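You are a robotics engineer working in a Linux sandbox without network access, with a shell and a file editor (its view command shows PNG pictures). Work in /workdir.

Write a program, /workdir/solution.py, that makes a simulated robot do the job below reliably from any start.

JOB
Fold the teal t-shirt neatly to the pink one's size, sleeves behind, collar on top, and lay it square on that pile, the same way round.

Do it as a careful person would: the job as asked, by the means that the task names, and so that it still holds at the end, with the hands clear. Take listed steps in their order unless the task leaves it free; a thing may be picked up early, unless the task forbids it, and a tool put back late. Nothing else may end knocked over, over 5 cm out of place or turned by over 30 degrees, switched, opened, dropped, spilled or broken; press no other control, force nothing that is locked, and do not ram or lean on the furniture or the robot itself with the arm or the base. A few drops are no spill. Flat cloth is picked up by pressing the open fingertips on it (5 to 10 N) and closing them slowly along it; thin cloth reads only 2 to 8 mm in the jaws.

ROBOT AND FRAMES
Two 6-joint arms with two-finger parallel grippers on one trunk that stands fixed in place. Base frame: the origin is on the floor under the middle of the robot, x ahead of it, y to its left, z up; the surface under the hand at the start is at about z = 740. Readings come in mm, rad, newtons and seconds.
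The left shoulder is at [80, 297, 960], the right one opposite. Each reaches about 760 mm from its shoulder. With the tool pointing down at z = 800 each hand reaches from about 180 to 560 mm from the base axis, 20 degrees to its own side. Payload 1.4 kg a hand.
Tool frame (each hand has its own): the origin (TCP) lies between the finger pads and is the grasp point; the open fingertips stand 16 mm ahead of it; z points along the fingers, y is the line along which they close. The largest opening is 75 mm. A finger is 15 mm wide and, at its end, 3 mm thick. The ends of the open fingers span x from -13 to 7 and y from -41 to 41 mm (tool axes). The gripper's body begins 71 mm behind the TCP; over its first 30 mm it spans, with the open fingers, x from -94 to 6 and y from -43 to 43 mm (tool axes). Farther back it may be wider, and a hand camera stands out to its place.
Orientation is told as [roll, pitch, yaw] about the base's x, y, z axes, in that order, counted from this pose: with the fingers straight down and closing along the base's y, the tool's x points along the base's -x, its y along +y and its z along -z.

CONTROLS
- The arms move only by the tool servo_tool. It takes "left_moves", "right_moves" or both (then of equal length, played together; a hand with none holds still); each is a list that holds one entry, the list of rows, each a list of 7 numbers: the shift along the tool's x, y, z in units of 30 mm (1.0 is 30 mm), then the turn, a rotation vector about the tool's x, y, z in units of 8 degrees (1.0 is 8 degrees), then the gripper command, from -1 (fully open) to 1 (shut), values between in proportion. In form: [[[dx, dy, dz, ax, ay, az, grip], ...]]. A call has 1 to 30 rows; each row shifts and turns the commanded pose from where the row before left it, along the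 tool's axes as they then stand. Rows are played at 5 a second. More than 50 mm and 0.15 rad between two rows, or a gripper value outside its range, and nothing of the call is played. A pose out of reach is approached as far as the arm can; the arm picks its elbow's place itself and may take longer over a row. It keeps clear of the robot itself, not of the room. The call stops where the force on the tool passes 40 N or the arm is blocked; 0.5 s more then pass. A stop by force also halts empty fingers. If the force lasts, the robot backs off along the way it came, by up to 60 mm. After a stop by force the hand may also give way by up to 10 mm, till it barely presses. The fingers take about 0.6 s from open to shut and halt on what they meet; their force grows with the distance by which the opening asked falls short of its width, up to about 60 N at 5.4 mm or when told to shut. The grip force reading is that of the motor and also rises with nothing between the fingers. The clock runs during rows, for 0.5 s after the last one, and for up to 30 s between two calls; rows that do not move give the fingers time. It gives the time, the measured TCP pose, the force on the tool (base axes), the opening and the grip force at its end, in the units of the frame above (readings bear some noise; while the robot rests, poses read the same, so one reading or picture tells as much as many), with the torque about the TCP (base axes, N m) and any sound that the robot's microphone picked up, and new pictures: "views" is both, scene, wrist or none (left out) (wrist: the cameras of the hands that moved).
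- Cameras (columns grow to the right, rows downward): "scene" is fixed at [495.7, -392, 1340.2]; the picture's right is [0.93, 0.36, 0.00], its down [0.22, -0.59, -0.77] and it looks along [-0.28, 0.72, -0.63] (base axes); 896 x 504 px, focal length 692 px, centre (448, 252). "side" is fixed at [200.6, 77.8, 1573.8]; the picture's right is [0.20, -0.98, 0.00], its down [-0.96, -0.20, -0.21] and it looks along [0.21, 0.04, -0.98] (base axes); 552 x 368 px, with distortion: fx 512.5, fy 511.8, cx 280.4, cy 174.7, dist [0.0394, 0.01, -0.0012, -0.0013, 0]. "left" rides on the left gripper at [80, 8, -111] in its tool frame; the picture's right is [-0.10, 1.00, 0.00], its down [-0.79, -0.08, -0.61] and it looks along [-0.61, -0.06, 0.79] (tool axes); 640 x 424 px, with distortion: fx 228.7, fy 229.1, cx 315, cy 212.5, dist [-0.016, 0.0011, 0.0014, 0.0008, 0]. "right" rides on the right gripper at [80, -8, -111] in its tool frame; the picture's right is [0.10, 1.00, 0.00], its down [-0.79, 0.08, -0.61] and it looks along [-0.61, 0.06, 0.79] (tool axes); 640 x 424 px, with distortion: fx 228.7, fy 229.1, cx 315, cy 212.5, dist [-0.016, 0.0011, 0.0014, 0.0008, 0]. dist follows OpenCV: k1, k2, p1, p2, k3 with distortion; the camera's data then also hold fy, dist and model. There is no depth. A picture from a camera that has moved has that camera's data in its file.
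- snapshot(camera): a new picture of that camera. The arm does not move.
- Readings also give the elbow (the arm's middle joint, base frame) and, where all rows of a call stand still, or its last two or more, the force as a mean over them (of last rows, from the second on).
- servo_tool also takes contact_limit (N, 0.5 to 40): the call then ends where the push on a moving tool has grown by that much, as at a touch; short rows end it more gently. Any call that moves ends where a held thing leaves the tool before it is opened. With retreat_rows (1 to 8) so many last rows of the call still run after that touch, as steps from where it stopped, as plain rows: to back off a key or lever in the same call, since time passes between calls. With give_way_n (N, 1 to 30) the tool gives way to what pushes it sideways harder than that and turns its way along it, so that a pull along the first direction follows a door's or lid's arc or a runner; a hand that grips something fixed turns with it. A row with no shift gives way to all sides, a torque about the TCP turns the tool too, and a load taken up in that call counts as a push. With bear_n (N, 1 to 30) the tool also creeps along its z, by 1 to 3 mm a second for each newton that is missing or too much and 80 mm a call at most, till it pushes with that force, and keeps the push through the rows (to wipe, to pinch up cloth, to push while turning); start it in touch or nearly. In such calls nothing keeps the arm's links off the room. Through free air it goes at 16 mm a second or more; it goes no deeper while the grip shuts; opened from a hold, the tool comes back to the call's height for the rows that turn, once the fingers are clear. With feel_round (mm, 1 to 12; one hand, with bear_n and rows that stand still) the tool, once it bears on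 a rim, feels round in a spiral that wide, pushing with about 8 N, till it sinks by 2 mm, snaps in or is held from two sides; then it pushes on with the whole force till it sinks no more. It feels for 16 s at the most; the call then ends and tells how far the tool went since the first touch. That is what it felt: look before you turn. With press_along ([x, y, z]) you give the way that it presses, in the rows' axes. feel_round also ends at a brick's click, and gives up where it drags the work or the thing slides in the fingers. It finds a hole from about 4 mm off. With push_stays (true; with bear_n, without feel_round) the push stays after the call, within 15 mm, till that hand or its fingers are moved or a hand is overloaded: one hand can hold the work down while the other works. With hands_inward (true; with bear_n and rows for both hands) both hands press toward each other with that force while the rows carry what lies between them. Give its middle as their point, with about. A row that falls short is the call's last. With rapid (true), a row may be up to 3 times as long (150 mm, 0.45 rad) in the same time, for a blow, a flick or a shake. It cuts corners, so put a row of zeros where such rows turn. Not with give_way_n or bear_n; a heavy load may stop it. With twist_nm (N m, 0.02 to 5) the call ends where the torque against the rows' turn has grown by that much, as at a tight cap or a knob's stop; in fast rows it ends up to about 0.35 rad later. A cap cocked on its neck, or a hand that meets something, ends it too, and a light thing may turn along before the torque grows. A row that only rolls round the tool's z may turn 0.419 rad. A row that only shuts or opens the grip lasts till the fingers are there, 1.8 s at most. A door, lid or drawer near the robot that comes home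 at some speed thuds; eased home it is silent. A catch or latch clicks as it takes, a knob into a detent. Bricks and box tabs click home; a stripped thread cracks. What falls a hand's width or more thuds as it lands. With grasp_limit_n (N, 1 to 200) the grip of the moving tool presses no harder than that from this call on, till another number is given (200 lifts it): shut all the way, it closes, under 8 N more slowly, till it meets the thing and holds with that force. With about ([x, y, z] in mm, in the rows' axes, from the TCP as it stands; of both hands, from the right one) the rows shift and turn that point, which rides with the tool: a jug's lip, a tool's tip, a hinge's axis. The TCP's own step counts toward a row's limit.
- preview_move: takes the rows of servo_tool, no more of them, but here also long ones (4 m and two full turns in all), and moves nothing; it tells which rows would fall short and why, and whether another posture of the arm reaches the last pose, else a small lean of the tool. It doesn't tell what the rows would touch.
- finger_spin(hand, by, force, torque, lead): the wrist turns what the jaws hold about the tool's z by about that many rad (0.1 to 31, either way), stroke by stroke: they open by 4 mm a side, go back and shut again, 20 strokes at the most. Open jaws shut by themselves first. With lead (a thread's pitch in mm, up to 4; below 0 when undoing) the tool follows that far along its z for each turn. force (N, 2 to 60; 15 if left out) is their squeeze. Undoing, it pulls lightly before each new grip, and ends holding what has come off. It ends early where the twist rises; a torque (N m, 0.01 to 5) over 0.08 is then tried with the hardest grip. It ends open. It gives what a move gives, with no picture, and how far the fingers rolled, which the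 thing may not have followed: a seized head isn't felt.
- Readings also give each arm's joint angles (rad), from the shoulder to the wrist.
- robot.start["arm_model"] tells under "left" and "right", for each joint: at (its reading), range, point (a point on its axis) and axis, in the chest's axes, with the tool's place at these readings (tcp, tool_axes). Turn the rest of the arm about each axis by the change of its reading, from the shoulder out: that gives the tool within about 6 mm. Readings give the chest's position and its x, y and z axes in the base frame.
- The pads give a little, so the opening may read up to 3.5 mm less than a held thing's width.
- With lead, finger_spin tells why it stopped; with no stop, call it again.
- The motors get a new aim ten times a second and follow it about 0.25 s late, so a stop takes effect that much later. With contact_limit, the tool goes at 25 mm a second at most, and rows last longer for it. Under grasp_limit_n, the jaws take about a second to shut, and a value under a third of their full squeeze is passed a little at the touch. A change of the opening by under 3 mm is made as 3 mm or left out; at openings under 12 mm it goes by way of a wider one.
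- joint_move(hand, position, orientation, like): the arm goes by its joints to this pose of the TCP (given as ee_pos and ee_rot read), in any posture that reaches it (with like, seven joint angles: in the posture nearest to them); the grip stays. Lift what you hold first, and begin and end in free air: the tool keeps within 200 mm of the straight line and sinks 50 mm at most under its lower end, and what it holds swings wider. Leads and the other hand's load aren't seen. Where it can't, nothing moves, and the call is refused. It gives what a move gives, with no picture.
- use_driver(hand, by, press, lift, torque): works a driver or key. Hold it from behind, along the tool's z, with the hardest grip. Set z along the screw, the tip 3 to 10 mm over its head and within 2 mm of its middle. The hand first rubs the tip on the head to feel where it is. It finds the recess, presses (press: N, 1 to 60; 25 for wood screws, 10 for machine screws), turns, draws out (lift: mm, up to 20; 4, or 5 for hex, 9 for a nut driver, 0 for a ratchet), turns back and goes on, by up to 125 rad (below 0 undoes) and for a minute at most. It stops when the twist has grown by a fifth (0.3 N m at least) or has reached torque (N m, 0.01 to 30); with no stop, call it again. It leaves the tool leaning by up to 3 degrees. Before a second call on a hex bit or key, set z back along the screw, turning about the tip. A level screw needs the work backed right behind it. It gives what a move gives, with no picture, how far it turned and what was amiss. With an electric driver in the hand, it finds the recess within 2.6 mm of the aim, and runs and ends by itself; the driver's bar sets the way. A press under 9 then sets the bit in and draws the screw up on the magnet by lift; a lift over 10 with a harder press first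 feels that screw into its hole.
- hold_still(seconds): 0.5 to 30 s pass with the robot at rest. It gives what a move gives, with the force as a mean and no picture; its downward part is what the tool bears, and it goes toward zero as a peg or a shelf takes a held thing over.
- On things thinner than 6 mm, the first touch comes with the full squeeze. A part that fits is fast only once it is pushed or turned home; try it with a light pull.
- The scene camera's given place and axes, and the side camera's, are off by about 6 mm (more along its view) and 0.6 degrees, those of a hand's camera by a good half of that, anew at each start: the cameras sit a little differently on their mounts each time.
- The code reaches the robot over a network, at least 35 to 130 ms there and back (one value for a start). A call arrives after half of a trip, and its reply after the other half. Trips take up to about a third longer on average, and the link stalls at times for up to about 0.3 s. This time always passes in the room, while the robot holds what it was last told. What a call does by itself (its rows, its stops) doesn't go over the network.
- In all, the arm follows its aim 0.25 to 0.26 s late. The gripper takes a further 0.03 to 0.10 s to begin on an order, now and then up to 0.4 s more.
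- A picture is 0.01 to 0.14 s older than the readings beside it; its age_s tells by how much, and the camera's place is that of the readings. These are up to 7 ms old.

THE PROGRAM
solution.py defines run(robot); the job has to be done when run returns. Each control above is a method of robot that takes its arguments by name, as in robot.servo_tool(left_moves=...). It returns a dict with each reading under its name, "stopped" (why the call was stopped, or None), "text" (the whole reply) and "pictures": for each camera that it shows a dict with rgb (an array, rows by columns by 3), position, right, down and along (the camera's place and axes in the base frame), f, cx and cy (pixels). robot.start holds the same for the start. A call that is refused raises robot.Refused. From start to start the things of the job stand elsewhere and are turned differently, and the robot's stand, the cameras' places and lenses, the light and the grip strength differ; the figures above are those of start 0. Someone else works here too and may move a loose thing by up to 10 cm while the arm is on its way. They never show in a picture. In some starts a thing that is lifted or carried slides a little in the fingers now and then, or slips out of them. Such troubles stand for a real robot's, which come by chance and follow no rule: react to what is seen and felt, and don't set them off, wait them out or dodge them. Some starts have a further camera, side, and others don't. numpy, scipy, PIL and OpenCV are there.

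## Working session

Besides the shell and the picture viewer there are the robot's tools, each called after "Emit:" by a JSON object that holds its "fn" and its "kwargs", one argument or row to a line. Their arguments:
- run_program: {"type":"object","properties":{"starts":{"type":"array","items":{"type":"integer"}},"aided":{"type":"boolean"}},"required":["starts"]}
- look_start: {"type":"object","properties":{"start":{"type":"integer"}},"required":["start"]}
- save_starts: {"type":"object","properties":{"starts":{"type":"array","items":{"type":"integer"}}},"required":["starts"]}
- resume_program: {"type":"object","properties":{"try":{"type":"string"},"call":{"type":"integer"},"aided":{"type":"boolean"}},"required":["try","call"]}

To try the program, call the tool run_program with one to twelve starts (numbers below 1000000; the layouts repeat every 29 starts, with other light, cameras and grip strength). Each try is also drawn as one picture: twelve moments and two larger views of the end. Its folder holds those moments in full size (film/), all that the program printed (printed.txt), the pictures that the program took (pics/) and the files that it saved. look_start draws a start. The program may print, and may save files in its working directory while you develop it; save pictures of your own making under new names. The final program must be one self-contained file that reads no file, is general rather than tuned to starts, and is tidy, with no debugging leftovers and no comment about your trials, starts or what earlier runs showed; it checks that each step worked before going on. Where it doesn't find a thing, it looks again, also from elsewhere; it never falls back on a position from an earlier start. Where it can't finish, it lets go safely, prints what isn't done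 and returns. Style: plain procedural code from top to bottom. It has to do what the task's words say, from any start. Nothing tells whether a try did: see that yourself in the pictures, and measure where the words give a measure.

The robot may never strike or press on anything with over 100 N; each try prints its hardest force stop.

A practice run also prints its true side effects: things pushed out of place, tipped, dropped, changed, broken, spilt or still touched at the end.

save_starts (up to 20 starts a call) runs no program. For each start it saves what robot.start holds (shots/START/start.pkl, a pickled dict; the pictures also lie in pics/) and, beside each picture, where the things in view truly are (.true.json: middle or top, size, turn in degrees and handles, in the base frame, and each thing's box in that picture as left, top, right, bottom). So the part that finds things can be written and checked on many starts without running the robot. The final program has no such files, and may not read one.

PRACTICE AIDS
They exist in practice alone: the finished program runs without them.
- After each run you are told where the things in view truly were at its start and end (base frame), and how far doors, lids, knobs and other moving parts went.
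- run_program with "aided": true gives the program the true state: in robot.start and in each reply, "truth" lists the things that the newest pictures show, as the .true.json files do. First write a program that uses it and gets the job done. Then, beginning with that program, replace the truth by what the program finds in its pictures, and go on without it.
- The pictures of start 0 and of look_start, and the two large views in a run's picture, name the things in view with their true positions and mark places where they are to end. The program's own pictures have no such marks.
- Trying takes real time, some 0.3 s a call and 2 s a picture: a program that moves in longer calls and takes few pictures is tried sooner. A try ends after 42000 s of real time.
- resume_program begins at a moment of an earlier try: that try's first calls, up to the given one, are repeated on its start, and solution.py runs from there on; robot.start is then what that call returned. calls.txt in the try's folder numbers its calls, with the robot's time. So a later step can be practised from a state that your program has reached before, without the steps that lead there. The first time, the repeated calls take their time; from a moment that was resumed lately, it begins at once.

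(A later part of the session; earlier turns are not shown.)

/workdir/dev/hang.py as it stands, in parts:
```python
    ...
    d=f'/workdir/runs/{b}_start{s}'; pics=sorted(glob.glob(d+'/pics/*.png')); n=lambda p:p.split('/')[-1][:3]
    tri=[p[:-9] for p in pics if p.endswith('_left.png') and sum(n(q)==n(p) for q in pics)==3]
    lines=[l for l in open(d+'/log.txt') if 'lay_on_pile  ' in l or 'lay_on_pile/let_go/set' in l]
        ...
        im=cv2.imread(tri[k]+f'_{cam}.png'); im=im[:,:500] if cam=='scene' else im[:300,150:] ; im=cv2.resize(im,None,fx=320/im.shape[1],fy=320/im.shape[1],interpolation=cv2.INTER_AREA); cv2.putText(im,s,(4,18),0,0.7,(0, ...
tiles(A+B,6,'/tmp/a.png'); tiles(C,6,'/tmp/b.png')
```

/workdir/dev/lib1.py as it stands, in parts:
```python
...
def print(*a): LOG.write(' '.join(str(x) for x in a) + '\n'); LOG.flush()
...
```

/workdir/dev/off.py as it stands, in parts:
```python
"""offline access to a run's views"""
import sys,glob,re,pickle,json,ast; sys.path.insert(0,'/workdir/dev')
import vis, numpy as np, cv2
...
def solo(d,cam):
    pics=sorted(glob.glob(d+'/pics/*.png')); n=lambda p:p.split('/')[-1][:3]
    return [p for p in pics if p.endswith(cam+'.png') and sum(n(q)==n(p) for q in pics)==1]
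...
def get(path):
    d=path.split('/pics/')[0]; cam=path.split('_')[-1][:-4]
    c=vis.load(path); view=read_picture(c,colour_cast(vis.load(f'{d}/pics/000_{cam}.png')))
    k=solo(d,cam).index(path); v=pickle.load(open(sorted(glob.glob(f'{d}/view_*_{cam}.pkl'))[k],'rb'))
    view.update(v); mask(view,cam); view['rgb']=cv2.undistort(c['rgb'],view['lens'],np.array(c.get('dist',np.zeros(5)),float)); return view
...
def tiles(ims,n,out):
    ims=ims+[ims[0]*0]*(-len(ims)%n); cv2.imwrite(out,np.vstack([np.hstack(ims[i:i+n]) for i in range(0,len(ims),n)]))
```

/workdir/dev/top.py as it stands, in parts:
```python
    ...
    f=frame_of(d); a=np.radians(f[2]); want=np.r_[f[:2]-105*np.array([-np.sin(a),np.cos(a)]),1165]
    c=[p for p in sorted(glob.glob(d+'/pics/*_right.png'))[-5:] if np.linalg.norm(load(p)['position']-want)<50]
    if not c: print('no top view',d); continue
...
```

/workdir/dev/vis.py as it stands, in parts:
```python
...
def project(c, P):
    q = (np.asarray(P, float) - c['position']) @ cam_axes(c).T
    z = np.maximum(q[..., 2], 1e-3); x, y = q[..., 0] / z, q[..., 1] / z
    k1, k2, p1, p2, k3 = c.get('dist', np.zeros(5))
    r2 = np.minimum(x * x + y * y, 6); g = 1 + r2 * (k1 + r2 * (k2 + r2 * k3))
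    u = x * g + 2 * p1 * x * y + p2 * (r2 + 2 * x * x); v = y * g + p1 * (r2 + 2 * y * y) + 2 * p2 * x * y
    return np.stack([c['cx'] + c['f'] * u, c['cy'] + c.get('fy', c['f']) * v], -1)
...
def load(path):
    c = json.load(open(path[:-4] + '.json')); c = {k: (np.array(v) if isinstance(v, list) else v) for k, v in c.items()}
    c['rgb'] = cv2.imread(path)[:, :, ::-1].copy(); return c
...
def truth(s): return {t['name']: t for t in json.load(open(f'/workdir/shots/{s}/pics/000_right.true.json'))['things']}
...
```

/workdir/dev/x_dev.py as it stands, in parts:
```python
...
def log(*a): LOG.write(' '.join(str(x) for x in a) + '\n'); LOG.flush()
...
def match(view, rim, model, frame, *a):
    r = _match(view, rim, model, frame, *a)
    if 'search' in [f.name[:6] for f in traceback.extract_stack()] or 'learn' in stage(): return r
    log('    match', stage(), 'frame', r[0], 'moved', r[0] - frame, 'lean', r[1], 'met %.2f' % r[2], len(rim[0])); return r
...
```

View /tmp/top.png

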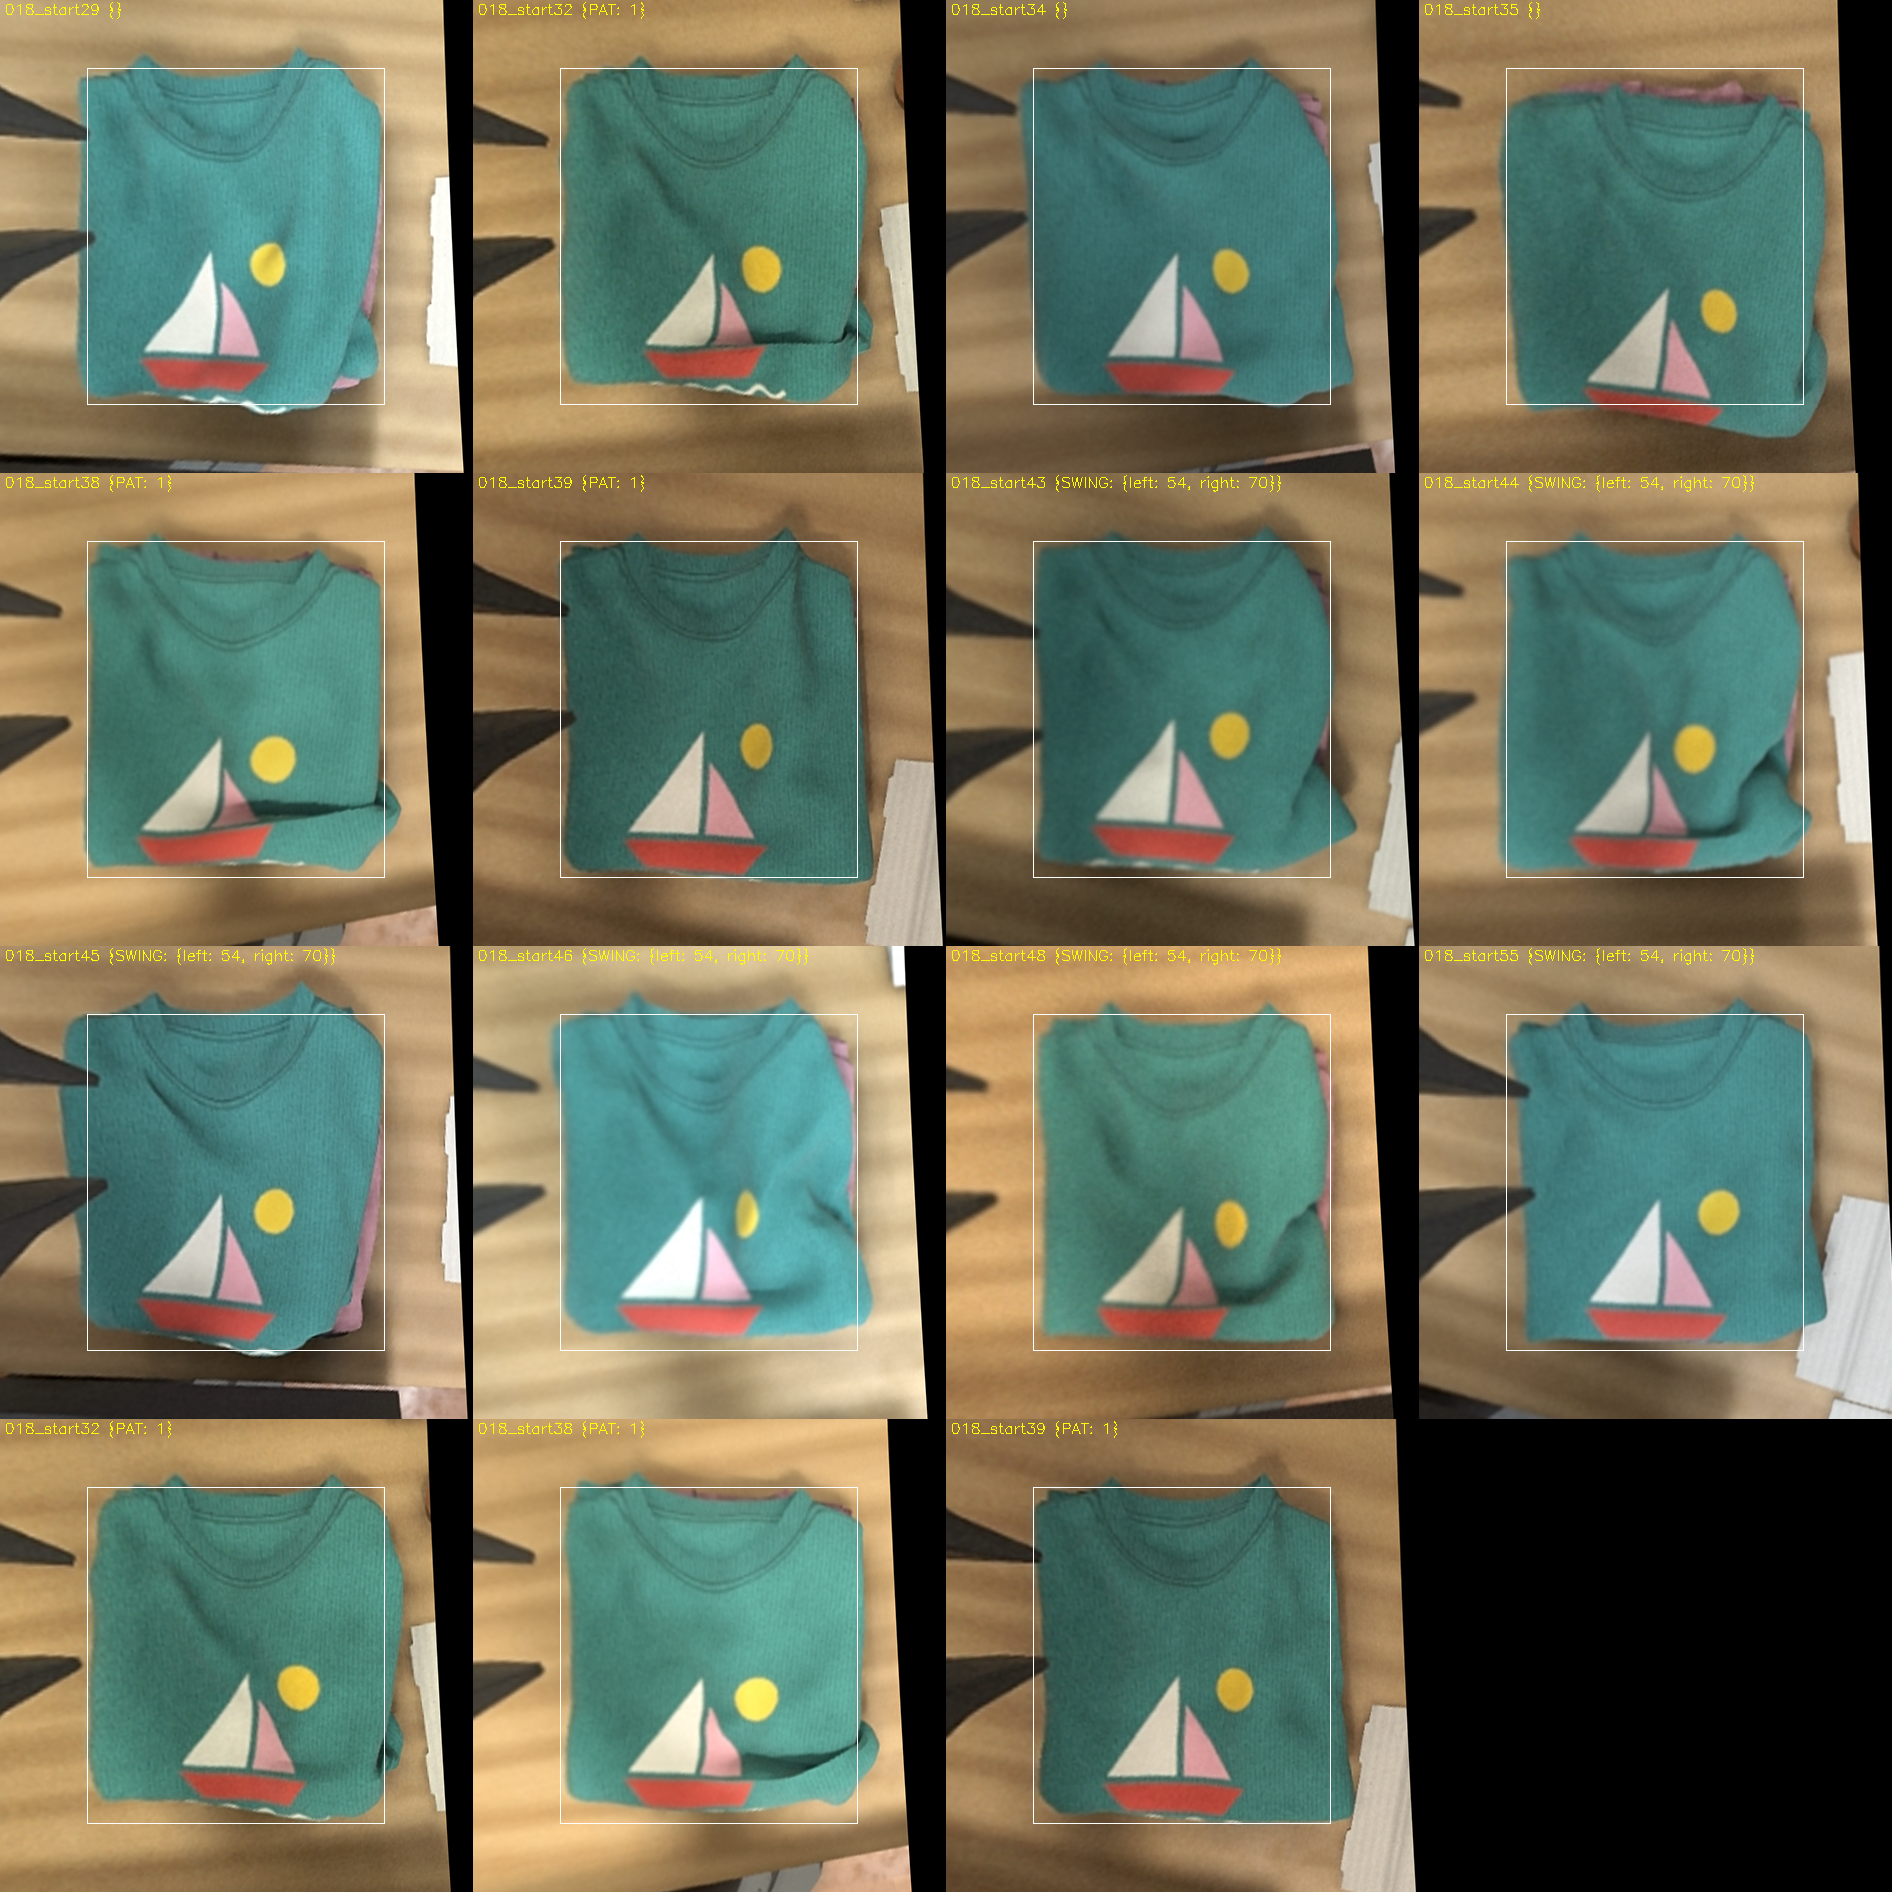

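```bash
cd /workdir; cat > /tmp/q.py <<'E'
import sys; sys.path.insert(0,'/workdir/dev')
from off import *
ims=[]
for s in sys.argv[2].split(','):
    d=f'/workdir/runs/{sys.argv[1]}_start{s}'; pics=sorted(glob.glob(d+'/pics/*.png')); n=lambda p:p.split('/')[-1][:3]
    tri=[p[:-9] for p in pics if p.endswith('_left.png') and sum(n(q)==n(p) for q in pics)==3]
    for p in (tri[-3]+'_left.png',tri[-2]+'_left.png'):
        im=cv2.imread(p)[40:400,280:640]; im=(255*(im/max(np.percentile(im,90),1)*0.8).clip(0,1)**0.75).astype(np.uint8); im=cv2.resize(im,(318,318),interpolation=cv2.INTER_AREA); cv2.putText(im,s,(4,18),0,0.7,(0,255,255),2); ims.append(im)
tiles(ims,6,'/tmp/a.png')
E
python3 /tmp/q.py 018 34,39,55,32,38,44,29,45,35,43,46,48; grep -B2 -A3 "left the tool;" runs/018*/log.txt | cut -c1-190;  for d in runs/018_start*; do echo -n "$d "; python3 - $d <<'E'
import sys,re,numpy as np
np.set_printoptions(precision=0,suppress=True,linewidth=200)
L=open(sys.argv[1]+'/log.txt').read().split('\n')
f=np.array(re.search(r"'frame': array\(\[(.*?)\]",[l for l in L if '= find_pile' in l][-1]).group(1).split(','),float)
a=np.radians(f[2]); R=np.array([[np.cos(a),-np.sin(a)],[np.sin(a),np.cos(a)]])
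P=[np.array(re.search(r'\[(.*?)\]',l)[1].split(),float) for l in L if re.match(r'\s*\d+ lay_on_pile  ',l)]
print('%.0f'%f[2],*[np.r_[(p[:2]-f[:2])@R,p[2]-781] for p in P[-6:]])
E
done
```

```text
runs/018_start34/log.txt- 57 take_side/pinch            t=95.7 l [301.3  89.4 755.5] [ -1.  -5. -12.] F [0. 0. 2.] w 42.2 0.0 
runs/018_start34/log.txt- 58 take_side/pinch/bear       t=97.8 l [299.9  90.7 743. ] [ -1.  -5. -12.] F [-0.  0.  6.] w 42.2 0.2 
runs/018_start34/log.txt: 59 take_side/pinch/bear       t=101.6 l [301.5  89.2 745.6] [ -2.  -6. -12.] F [-0. -0. -0.] w 8.8 1.3 stopped in row 8 (left hand): the held thing left the tool; t
runs/018_start34/log.txt:   !! stopped in row 8 (left hand): the held thing left the tool; the commanded pose is now the measured one
runs/018_start34/log.txt- 60 take_side/pinch/set_fingers t=102.6 l [301.7  89.1 744.8] [ -2.  -6. -12.] F [0. 0. 1.] w 4.2 39.8 
runs/018_start34/log.txt-   TRUE [[516, 164, 743], [518, -177, 742], [401, -208, 741], [407, 193, 741]] [525.0, 0.0, 748.0] 772.0 wall 1707
runs/018_start34/log.txt- 61 take_side/pinch/shift      t=104.0 l [299.4  90.7 789.7] [ -1.  -4. -12.] F [ 0.  1. -1.] w 4.2 39.2 
--
runs/018_start44/log.txt- 57 take_side/pinch            t=96.2 l [299.2  99.7 757.1] [-0. -5. -2.] F [-2.  2.  2.] w 42.2 0.0 
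runs/018_start44/log.txt- 58 take_side/pinch/bear       t=98.4 l [301.2  98.9 742.8] [-1. -6. -2.] F [ 1. -0.  7.] w 42.0 0.1 
runs/018_start44/log.txt: 59 take_side/pinch/bear       t=102.0 l [301.6  96.1 745.5] [-2. -6. -2.] F [-1.  1.  1.] w 8.2 2.0 stopped in row 8 (left hand): the held thing left the tool; the 
runs/018_start44/log.txt:   !! stopped in row 8 (left hand): the held thing left the tool; the commanded pose is now the measured one
runs/018_start44/log.txt- 60 take_side/pinch/set_fingers t=107.8 l [301.8  96.2 745.3] [-2. -6. -2.] F [-0.  1.  2.] w 4.8 14.4 
runs/018_start44/log.txt-   TRUE [[505, 187, 742], [496, -157, 742], [430, -179, 748], [379, 200, 741]] [517.0, 18.0, 745.0] 785.0 wall 2063
runs/018_start44/log.txt- 61 take_side/pinch/shift      t=108.9 l [299.5  98.  789. ] [-0. -5. -2.] F [ 2. -0. -2.] w 4.8 14.1 
runs/018_start29 2 [-103.   92.  398.] [ 85.  95. 394.] [-102.  -69.  206.] [ 87. -64. 198.] [-101.   85.   24.] [84. 89. 19.]
runs/018_start32 -8 [-103.   93.  399.] [ 81.  92. 396.] [-94. -71. 204.] [ 86. -62. 196.] [-96.  87.  19.] [80. 87. 19.]
runs/018_start34 -9 [-104.   94.  400.] [ 82.  95. 396.] [-101.  -69.  204.] [ 84. -67. 199.] [-100.   87.   21.] [78. 92. 18.]
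runs/018_start35 -9 [-104.   92.  397.] [ 84.  95. 399.] [-102.  -68.  203.] [ 87. -68. 199.] [-104.   86.   21.] [80. 91. 18.]
runs/018_start38 -11 [-105.   94.  399.] [ 78.  94. 398.] [-101.  -71.  201.] [ 86. -65. 198.] [-101.   89.   23.] [82. 87. 18.]
runs/018_start39 10 [-102.   92.  400.] [ 82.  93. 401.] [-99. -68. 202.] [ 86. -63. 195.] [-103.   87.   19.] [81. 89. 19.]
runs/018_start43 11 [-103.   94.  402.] [ 82.  92. 396.] [-99. -61. 204.] [ 86. -66. 198.] [-101.   89.   18.] [81. 86. 16.]
runs/018_start44 -6 [-102.   92.  399.] [ 81.  97. 395.] [-100.  -58.  204.] [ 84. -67. 196.] [-103.   86.   23.] [82. 85. 19.]
runs/018_start45 2 [-101.   93.  401.] [ 85.  92. 398.] [-103.  -60.  203.] [ 84. -67. 196.] [-102.   90.   22.] [84. 89. 17.]
runs/018_start46 -10 [-105.   92.  398.] [ 82.  95. 396.] [-102.  -55.  201.] [ 84. -66. 198.] [-104.   88.   24.] [83. 88. 18.]
runs/018_start48 -8 [-104.   91.  397.] [ 81.  96. 396.] [-101.  -59.  206.] [ 84. -66. 195.] [-100.   89.   24.] [82. 84. 19.]
runs/018_start55 15 [-102.   92.  402.] [ 83.  93. 401.] [-100.  -56.  203.] [ 87. -66. 196.] [-104.   86.   26.] [82. 90. 18.]
```

View /tmp/a.png

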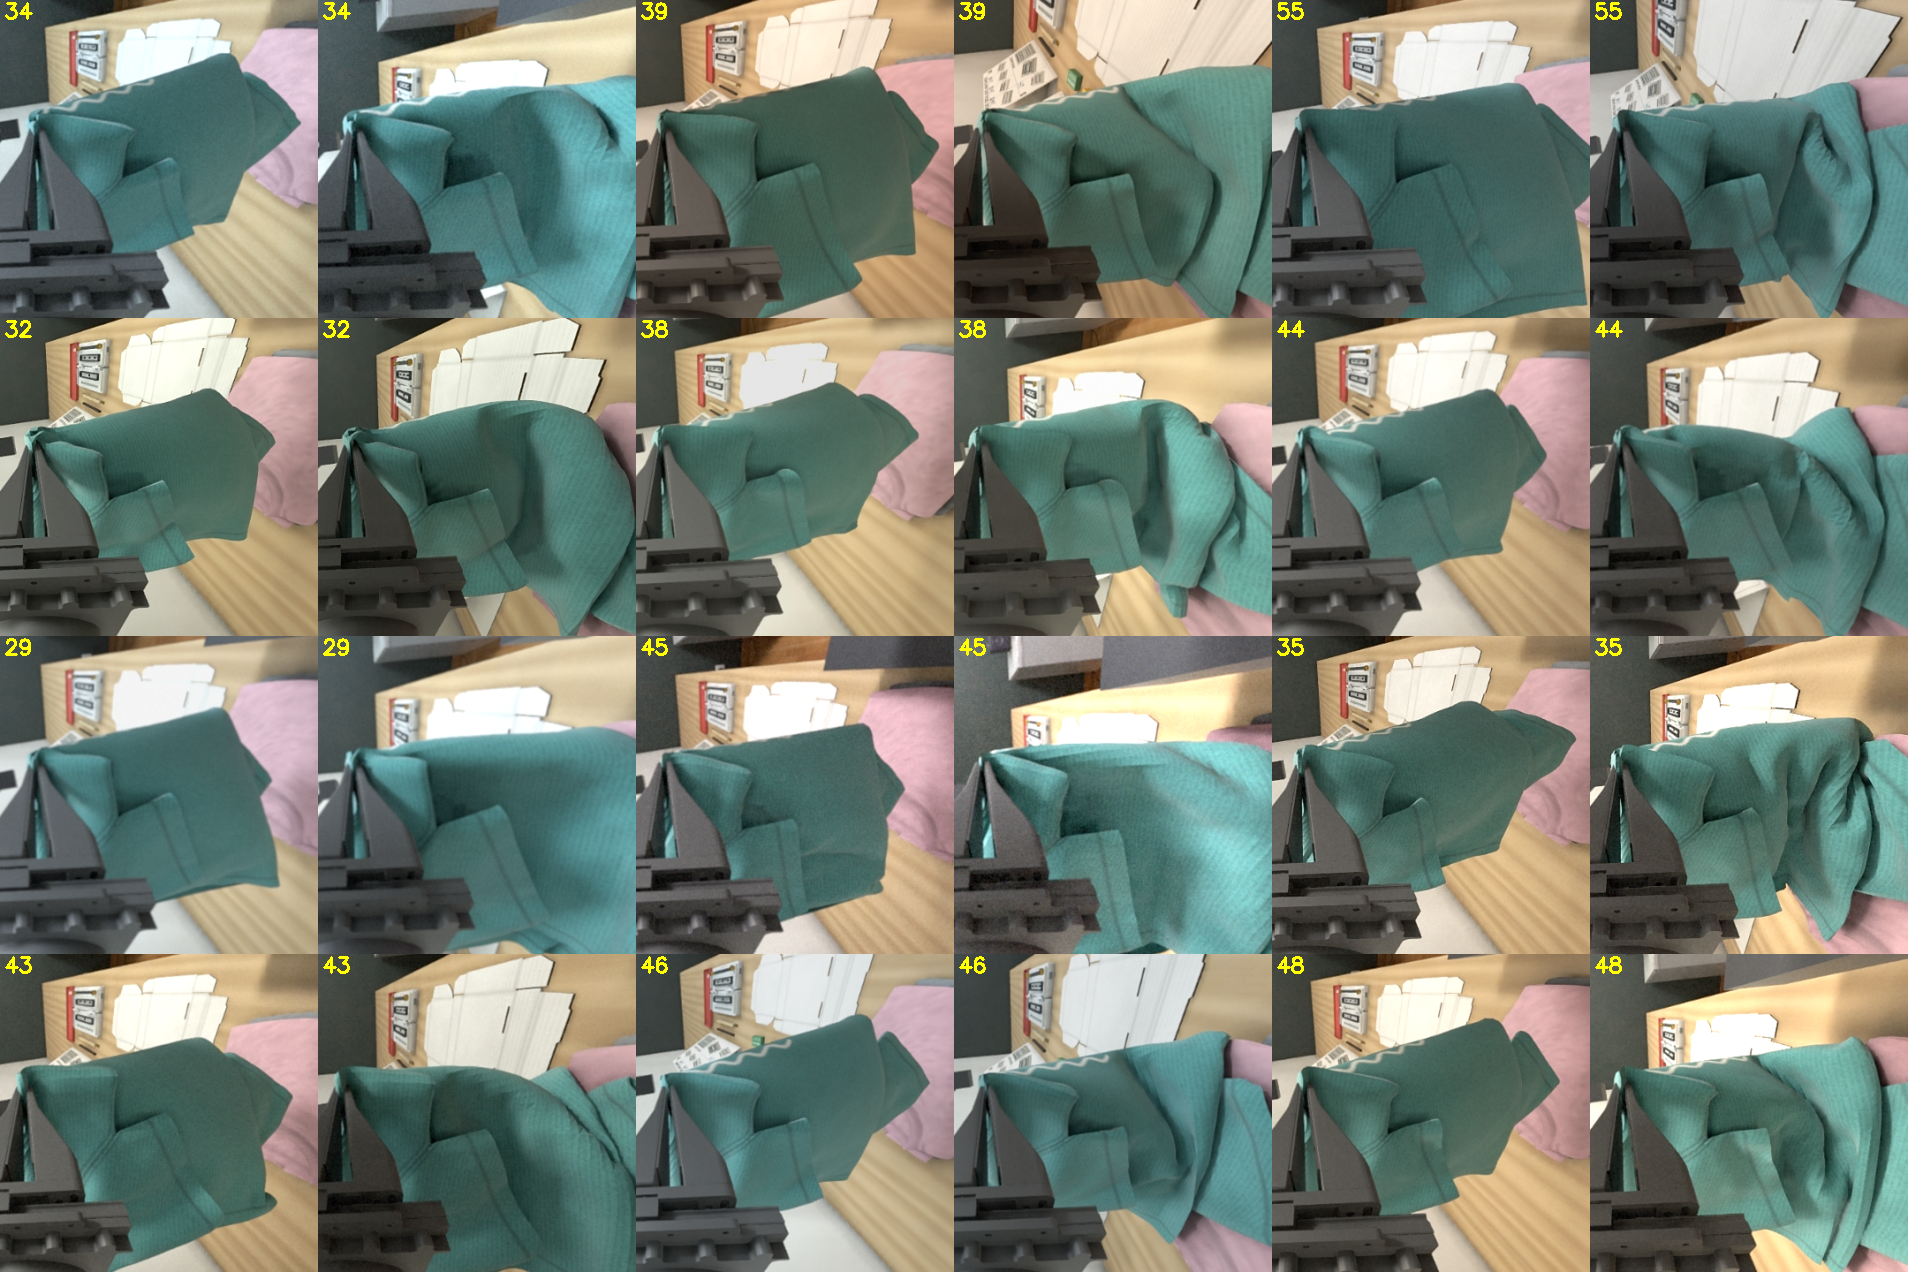

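```bash
cd /workdir; cat > /tmp/q2.py <<'E'
import sys; sys.path.insert(0,'/workdir/dev')
from off import *
ims=[]
for s in sys.argv[2].split(','):
    d=f'/workdir/runs/{sys.argv[1]}_start{s}'; pics=sorted(glob.glob(d+'/pics/*.png')); n=lambda p:p.split('/')[-1][:3]
    tri=[p[:-9] for p in pics if p.endswith('_left.png') and sum(n(q)==n(p) for q in pics)==3]
    for p in (tri[-1]+'_left.png',)+((tri[-1]+'_right.png',) if len(sys.argv)>3 else ()):
        im=cv2.imread(p); im=(255*(im/max(np.percentile(im,90),1)*0.8).clip(0,1)**0.75).astype(np.uint8); im=cv2.resize(im,(480,318),interpolation=cv2.INTER_AREA); cv2.putText(im,s,(4,18),0,0.7,(0,255,255),2); ims.append(im)
tiles(ims,4,'/tmp/a.png')
E
python3 /tmp/q2.py 018 34,39,32,38,44,29,45,43 r
```

```text
(no output)
```

View /tmp/a.png

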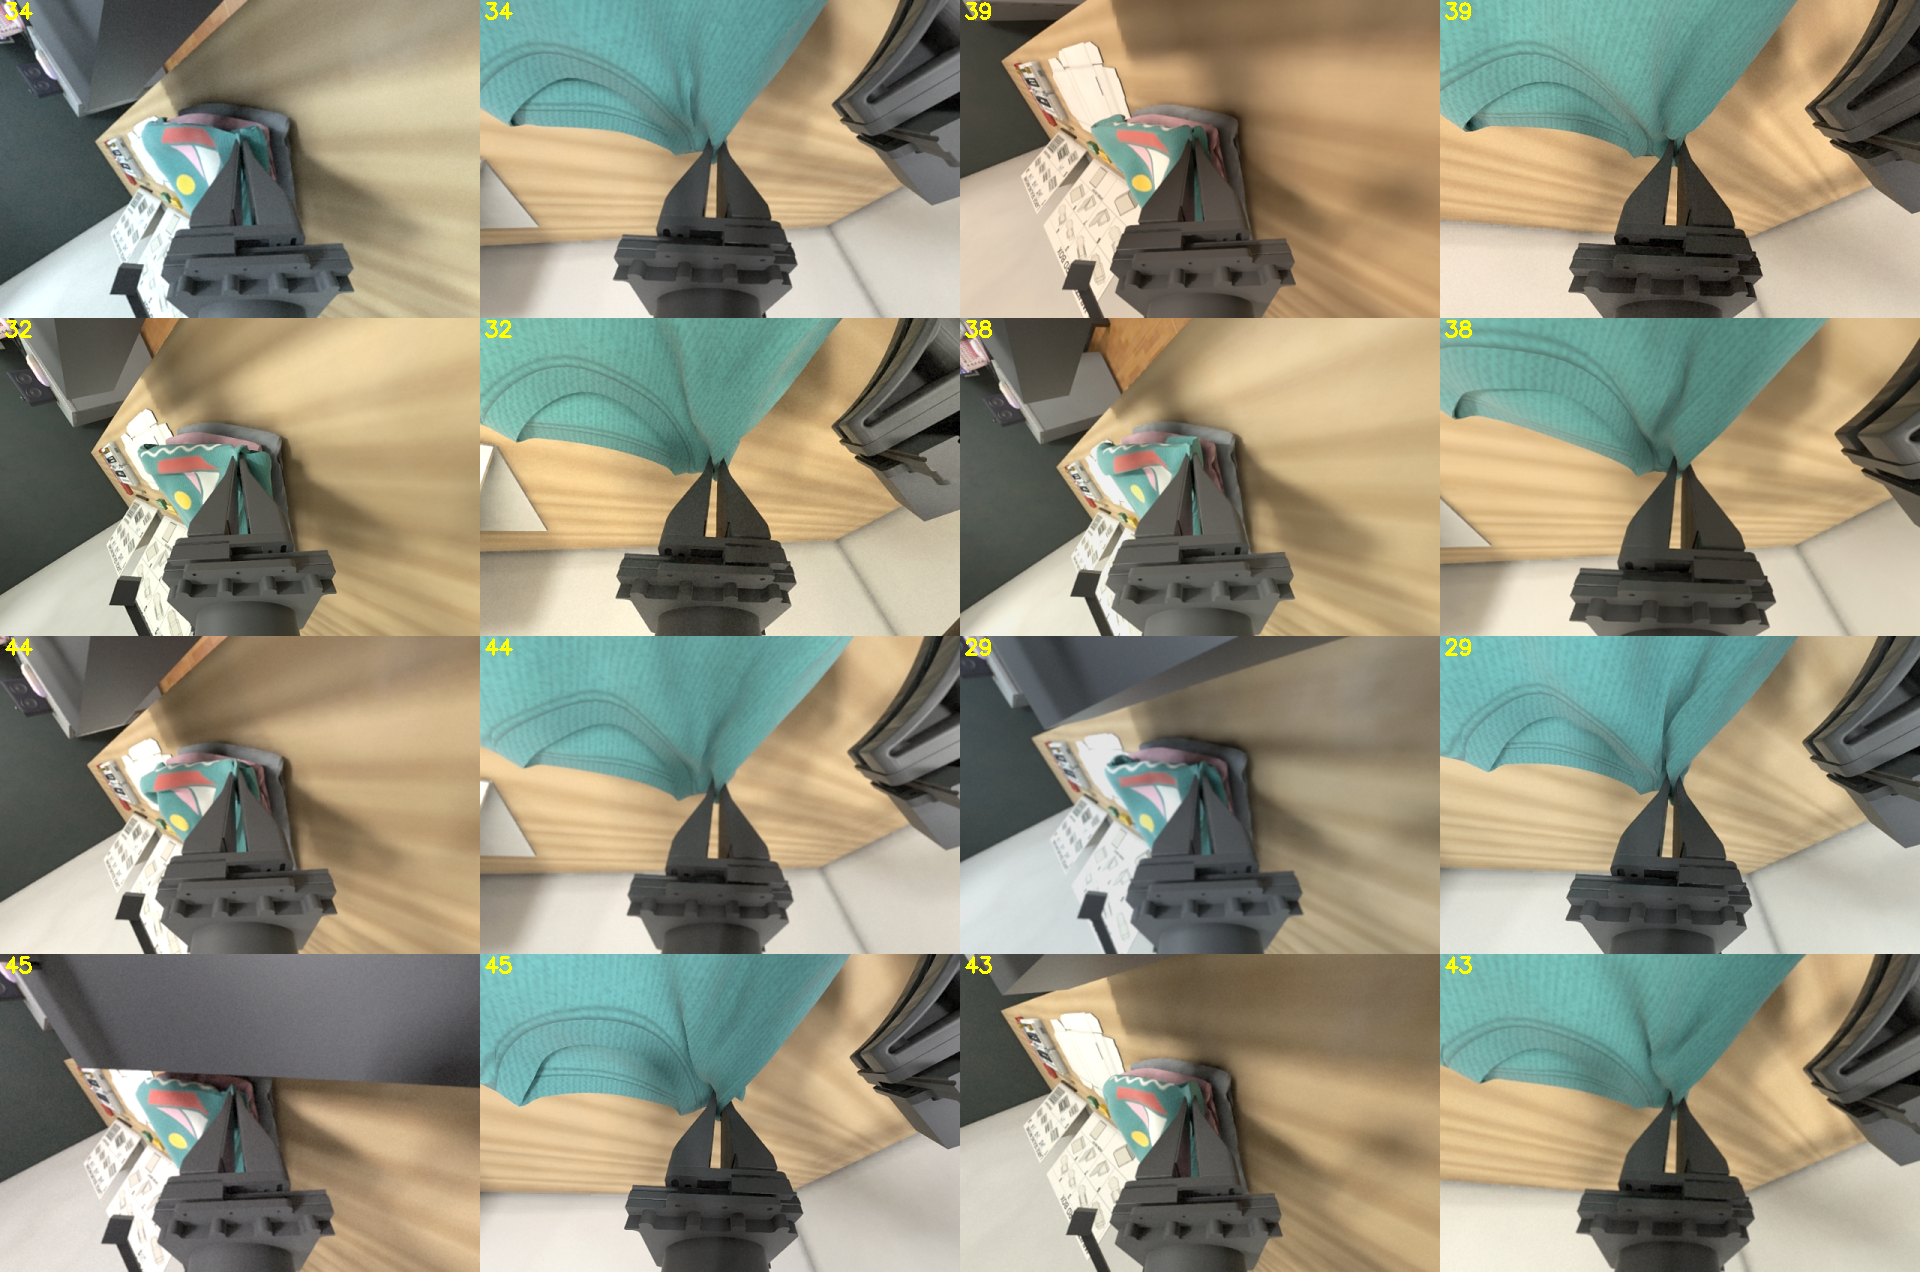

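```bash
cd /workdir; cat > /tmp/c.py <<'E'
import sys,glob; sys.path.insert(0,'/workdir/dev')
from vis import *
for d in sorted(glob.glob('/workdir/shots/*'),key=lambda d:int(d.split('/')[-1]))+sorted(glob.glob('/workdir/runs/018*')):
    s=int(d.replace('start','/').split('/')[-1]); p=[v for k,v in truth(s%29).items() if 'pink' in k][0]; c0=np.array(p['centre'])
    for cam in ('scene','side'):
        try: c=load(f'{d}/pics/000_{cam}.png')
        except Exception: continue
        P=c0+np.array([(-125,-115,25),(125,-115,25),(-125,110,25),(0,0,25)]); uv=project(c,P); H,W=c['rgb'].shape[:2]
        ok=((uv>0)&(uv<[W,H])).all(1)
        if ok[0]: print(s,cam,np.round(c['position']),ok.astype(int),'px/mm %.2f'%(c['f']/np.linalg.norm(P[0]-c['position'])),'pile',c0[:2],p['yaw']+90)
E
python3 /tmp/c.py
```

```text
7 side [  36.  -24. 1884.] [1 0 1 1] px/mm 0.43 pile [ 391. -349.] 1.0
8 side [ -29.   32. 1860.] [1 1 1 1] px/mm 0.43 pile [ 404. -269.] -2.0
9 side [  32.   26. 1871.] [1 1 1 1] px/mm 0.43 pile [ 391. -296.] -12.0
13 side [ 210.  261. 1540.] [1 0 1 1] px/mm 0.51 pile [ 500. -288.] 6.0
14 side [ 574.  242. 1896.] [1 1 1 1] px/mm 0.39 pile [ 374. -306.] 9.0
18 scene [ 724.  344. 1431.] [1 1 1 1] px/mm 0.64 pile [ 388. -283.] 5.0
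21 scene [ 710.  239. 1423.] [1 0 1 1] px/mm 0.67 pile [ 396. -340.] 12.0
23 side [ 137.  -59. 1888.] [1 1 1 1] px/mm 0.44 pile [ 420. -300.] 3.0
24 scene [ -30.  307. 1442.] [1 1 1 1] px/mm 0.70 pile [ 334. -294.] -5.0
26 side [ 170.   73. 1915.] [1 1 1 1] px/mm 0.41 pile [ 360. -336.] 14.0
27 scene [ 804.  211. 1444.] [1 0 1 1] px/mm 0.68 pile [ 463. -305.] 1.0
28 scene [ 752.  274. 1433.] [1 0 1 1] px/mm 0.69 pile [ 460. -272.] -1.0
32 side [ 232.  164. 1580.] [1 0 1 1] px/mm 0.53 pile [ 388. -301.] -10.0
34 scene [ 692.  230. 1432.] [1 0 1 1] px/mm 0.67 pile [ 339. -323.] -10.0
35 scene [ 699.  175. 1453.] [1 0 1 1] px/mm 0.70 pile [ 360. -296.] -10.0
35 side [  25.   73. 1889.] [1 1 1 1] px/mm 0.42 pile [ 360. -296.] -10.0
38 scene [ 772.  254. 1405.] [1 1 1 1] px/mm 0.67 pile [ 391. -296.] -12.0
44 scene [ 709.  343. 1412.] [1 1 1 1] px/mm 0.64 pile [ 359. -287.] -7.0
48 scene [ 721.   53. 1431.] [1 0 1 1] px/mm 0.75 pile [ 335. -276.] -10.0
48 side [ 143.   26. 1907.] [1 1 1 1] px/mm 0.43 pile [ 335. -276.] -10.0
```

```bash
cd /workdir; ls; ls src dev; wc -l src/*; cat dev/mk.sh; ls runs | tail -15
```

```text
dev
pics
runs
runs_bad
shots
solution.py
src
start0
summ.py
dev:
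base.py
clear.py
coll.py
collfit.py
collfit2.py
dry.py
dry2.py
dry3.py
e1.py
e2.py
e3.py
e4.py
e5.py
fin.py
half.py
hang.py
j1.py
j3.py
j4.py
jd.pkl
kin.py
land.py
lib1.py
mid.py
mk.sh
mont.py
off.py
pt.py
s1.py
src_010
src_011
src_012
src_013
src_014
src_016
src_017
src_017b
t1.py
t10.py
t2.py
t3.py
t4.py
t5.py
t6.py
t7.py
t8.py
t9.py
top.py
topp.py
topv.py
trk.py
var.py
vis.py
x_cal.py
x_dev.py
x_lib.py

src:
a_head.py
b_kin.py
c_move.py
d_see.py
e_job.py
   61 src/a_head.py
  146 src/b_kin.py
   93 src/c_move.py
  212 src/d_see.py
  302 src/e_job.py
  814 total
cd /workdir; cat src/a_head.py src/b_kin.py src/c_move.py src/d_see.py src/e_job.py dev/x_dev.py dev/var.py > solution.py
017_start4
017_start7
017_start8
018_start29
018_start32
018_start34
018_start35
018_start38
018_start39
018_start43
018_start44
018_start45
018_start46
018_start48
018_start55
```

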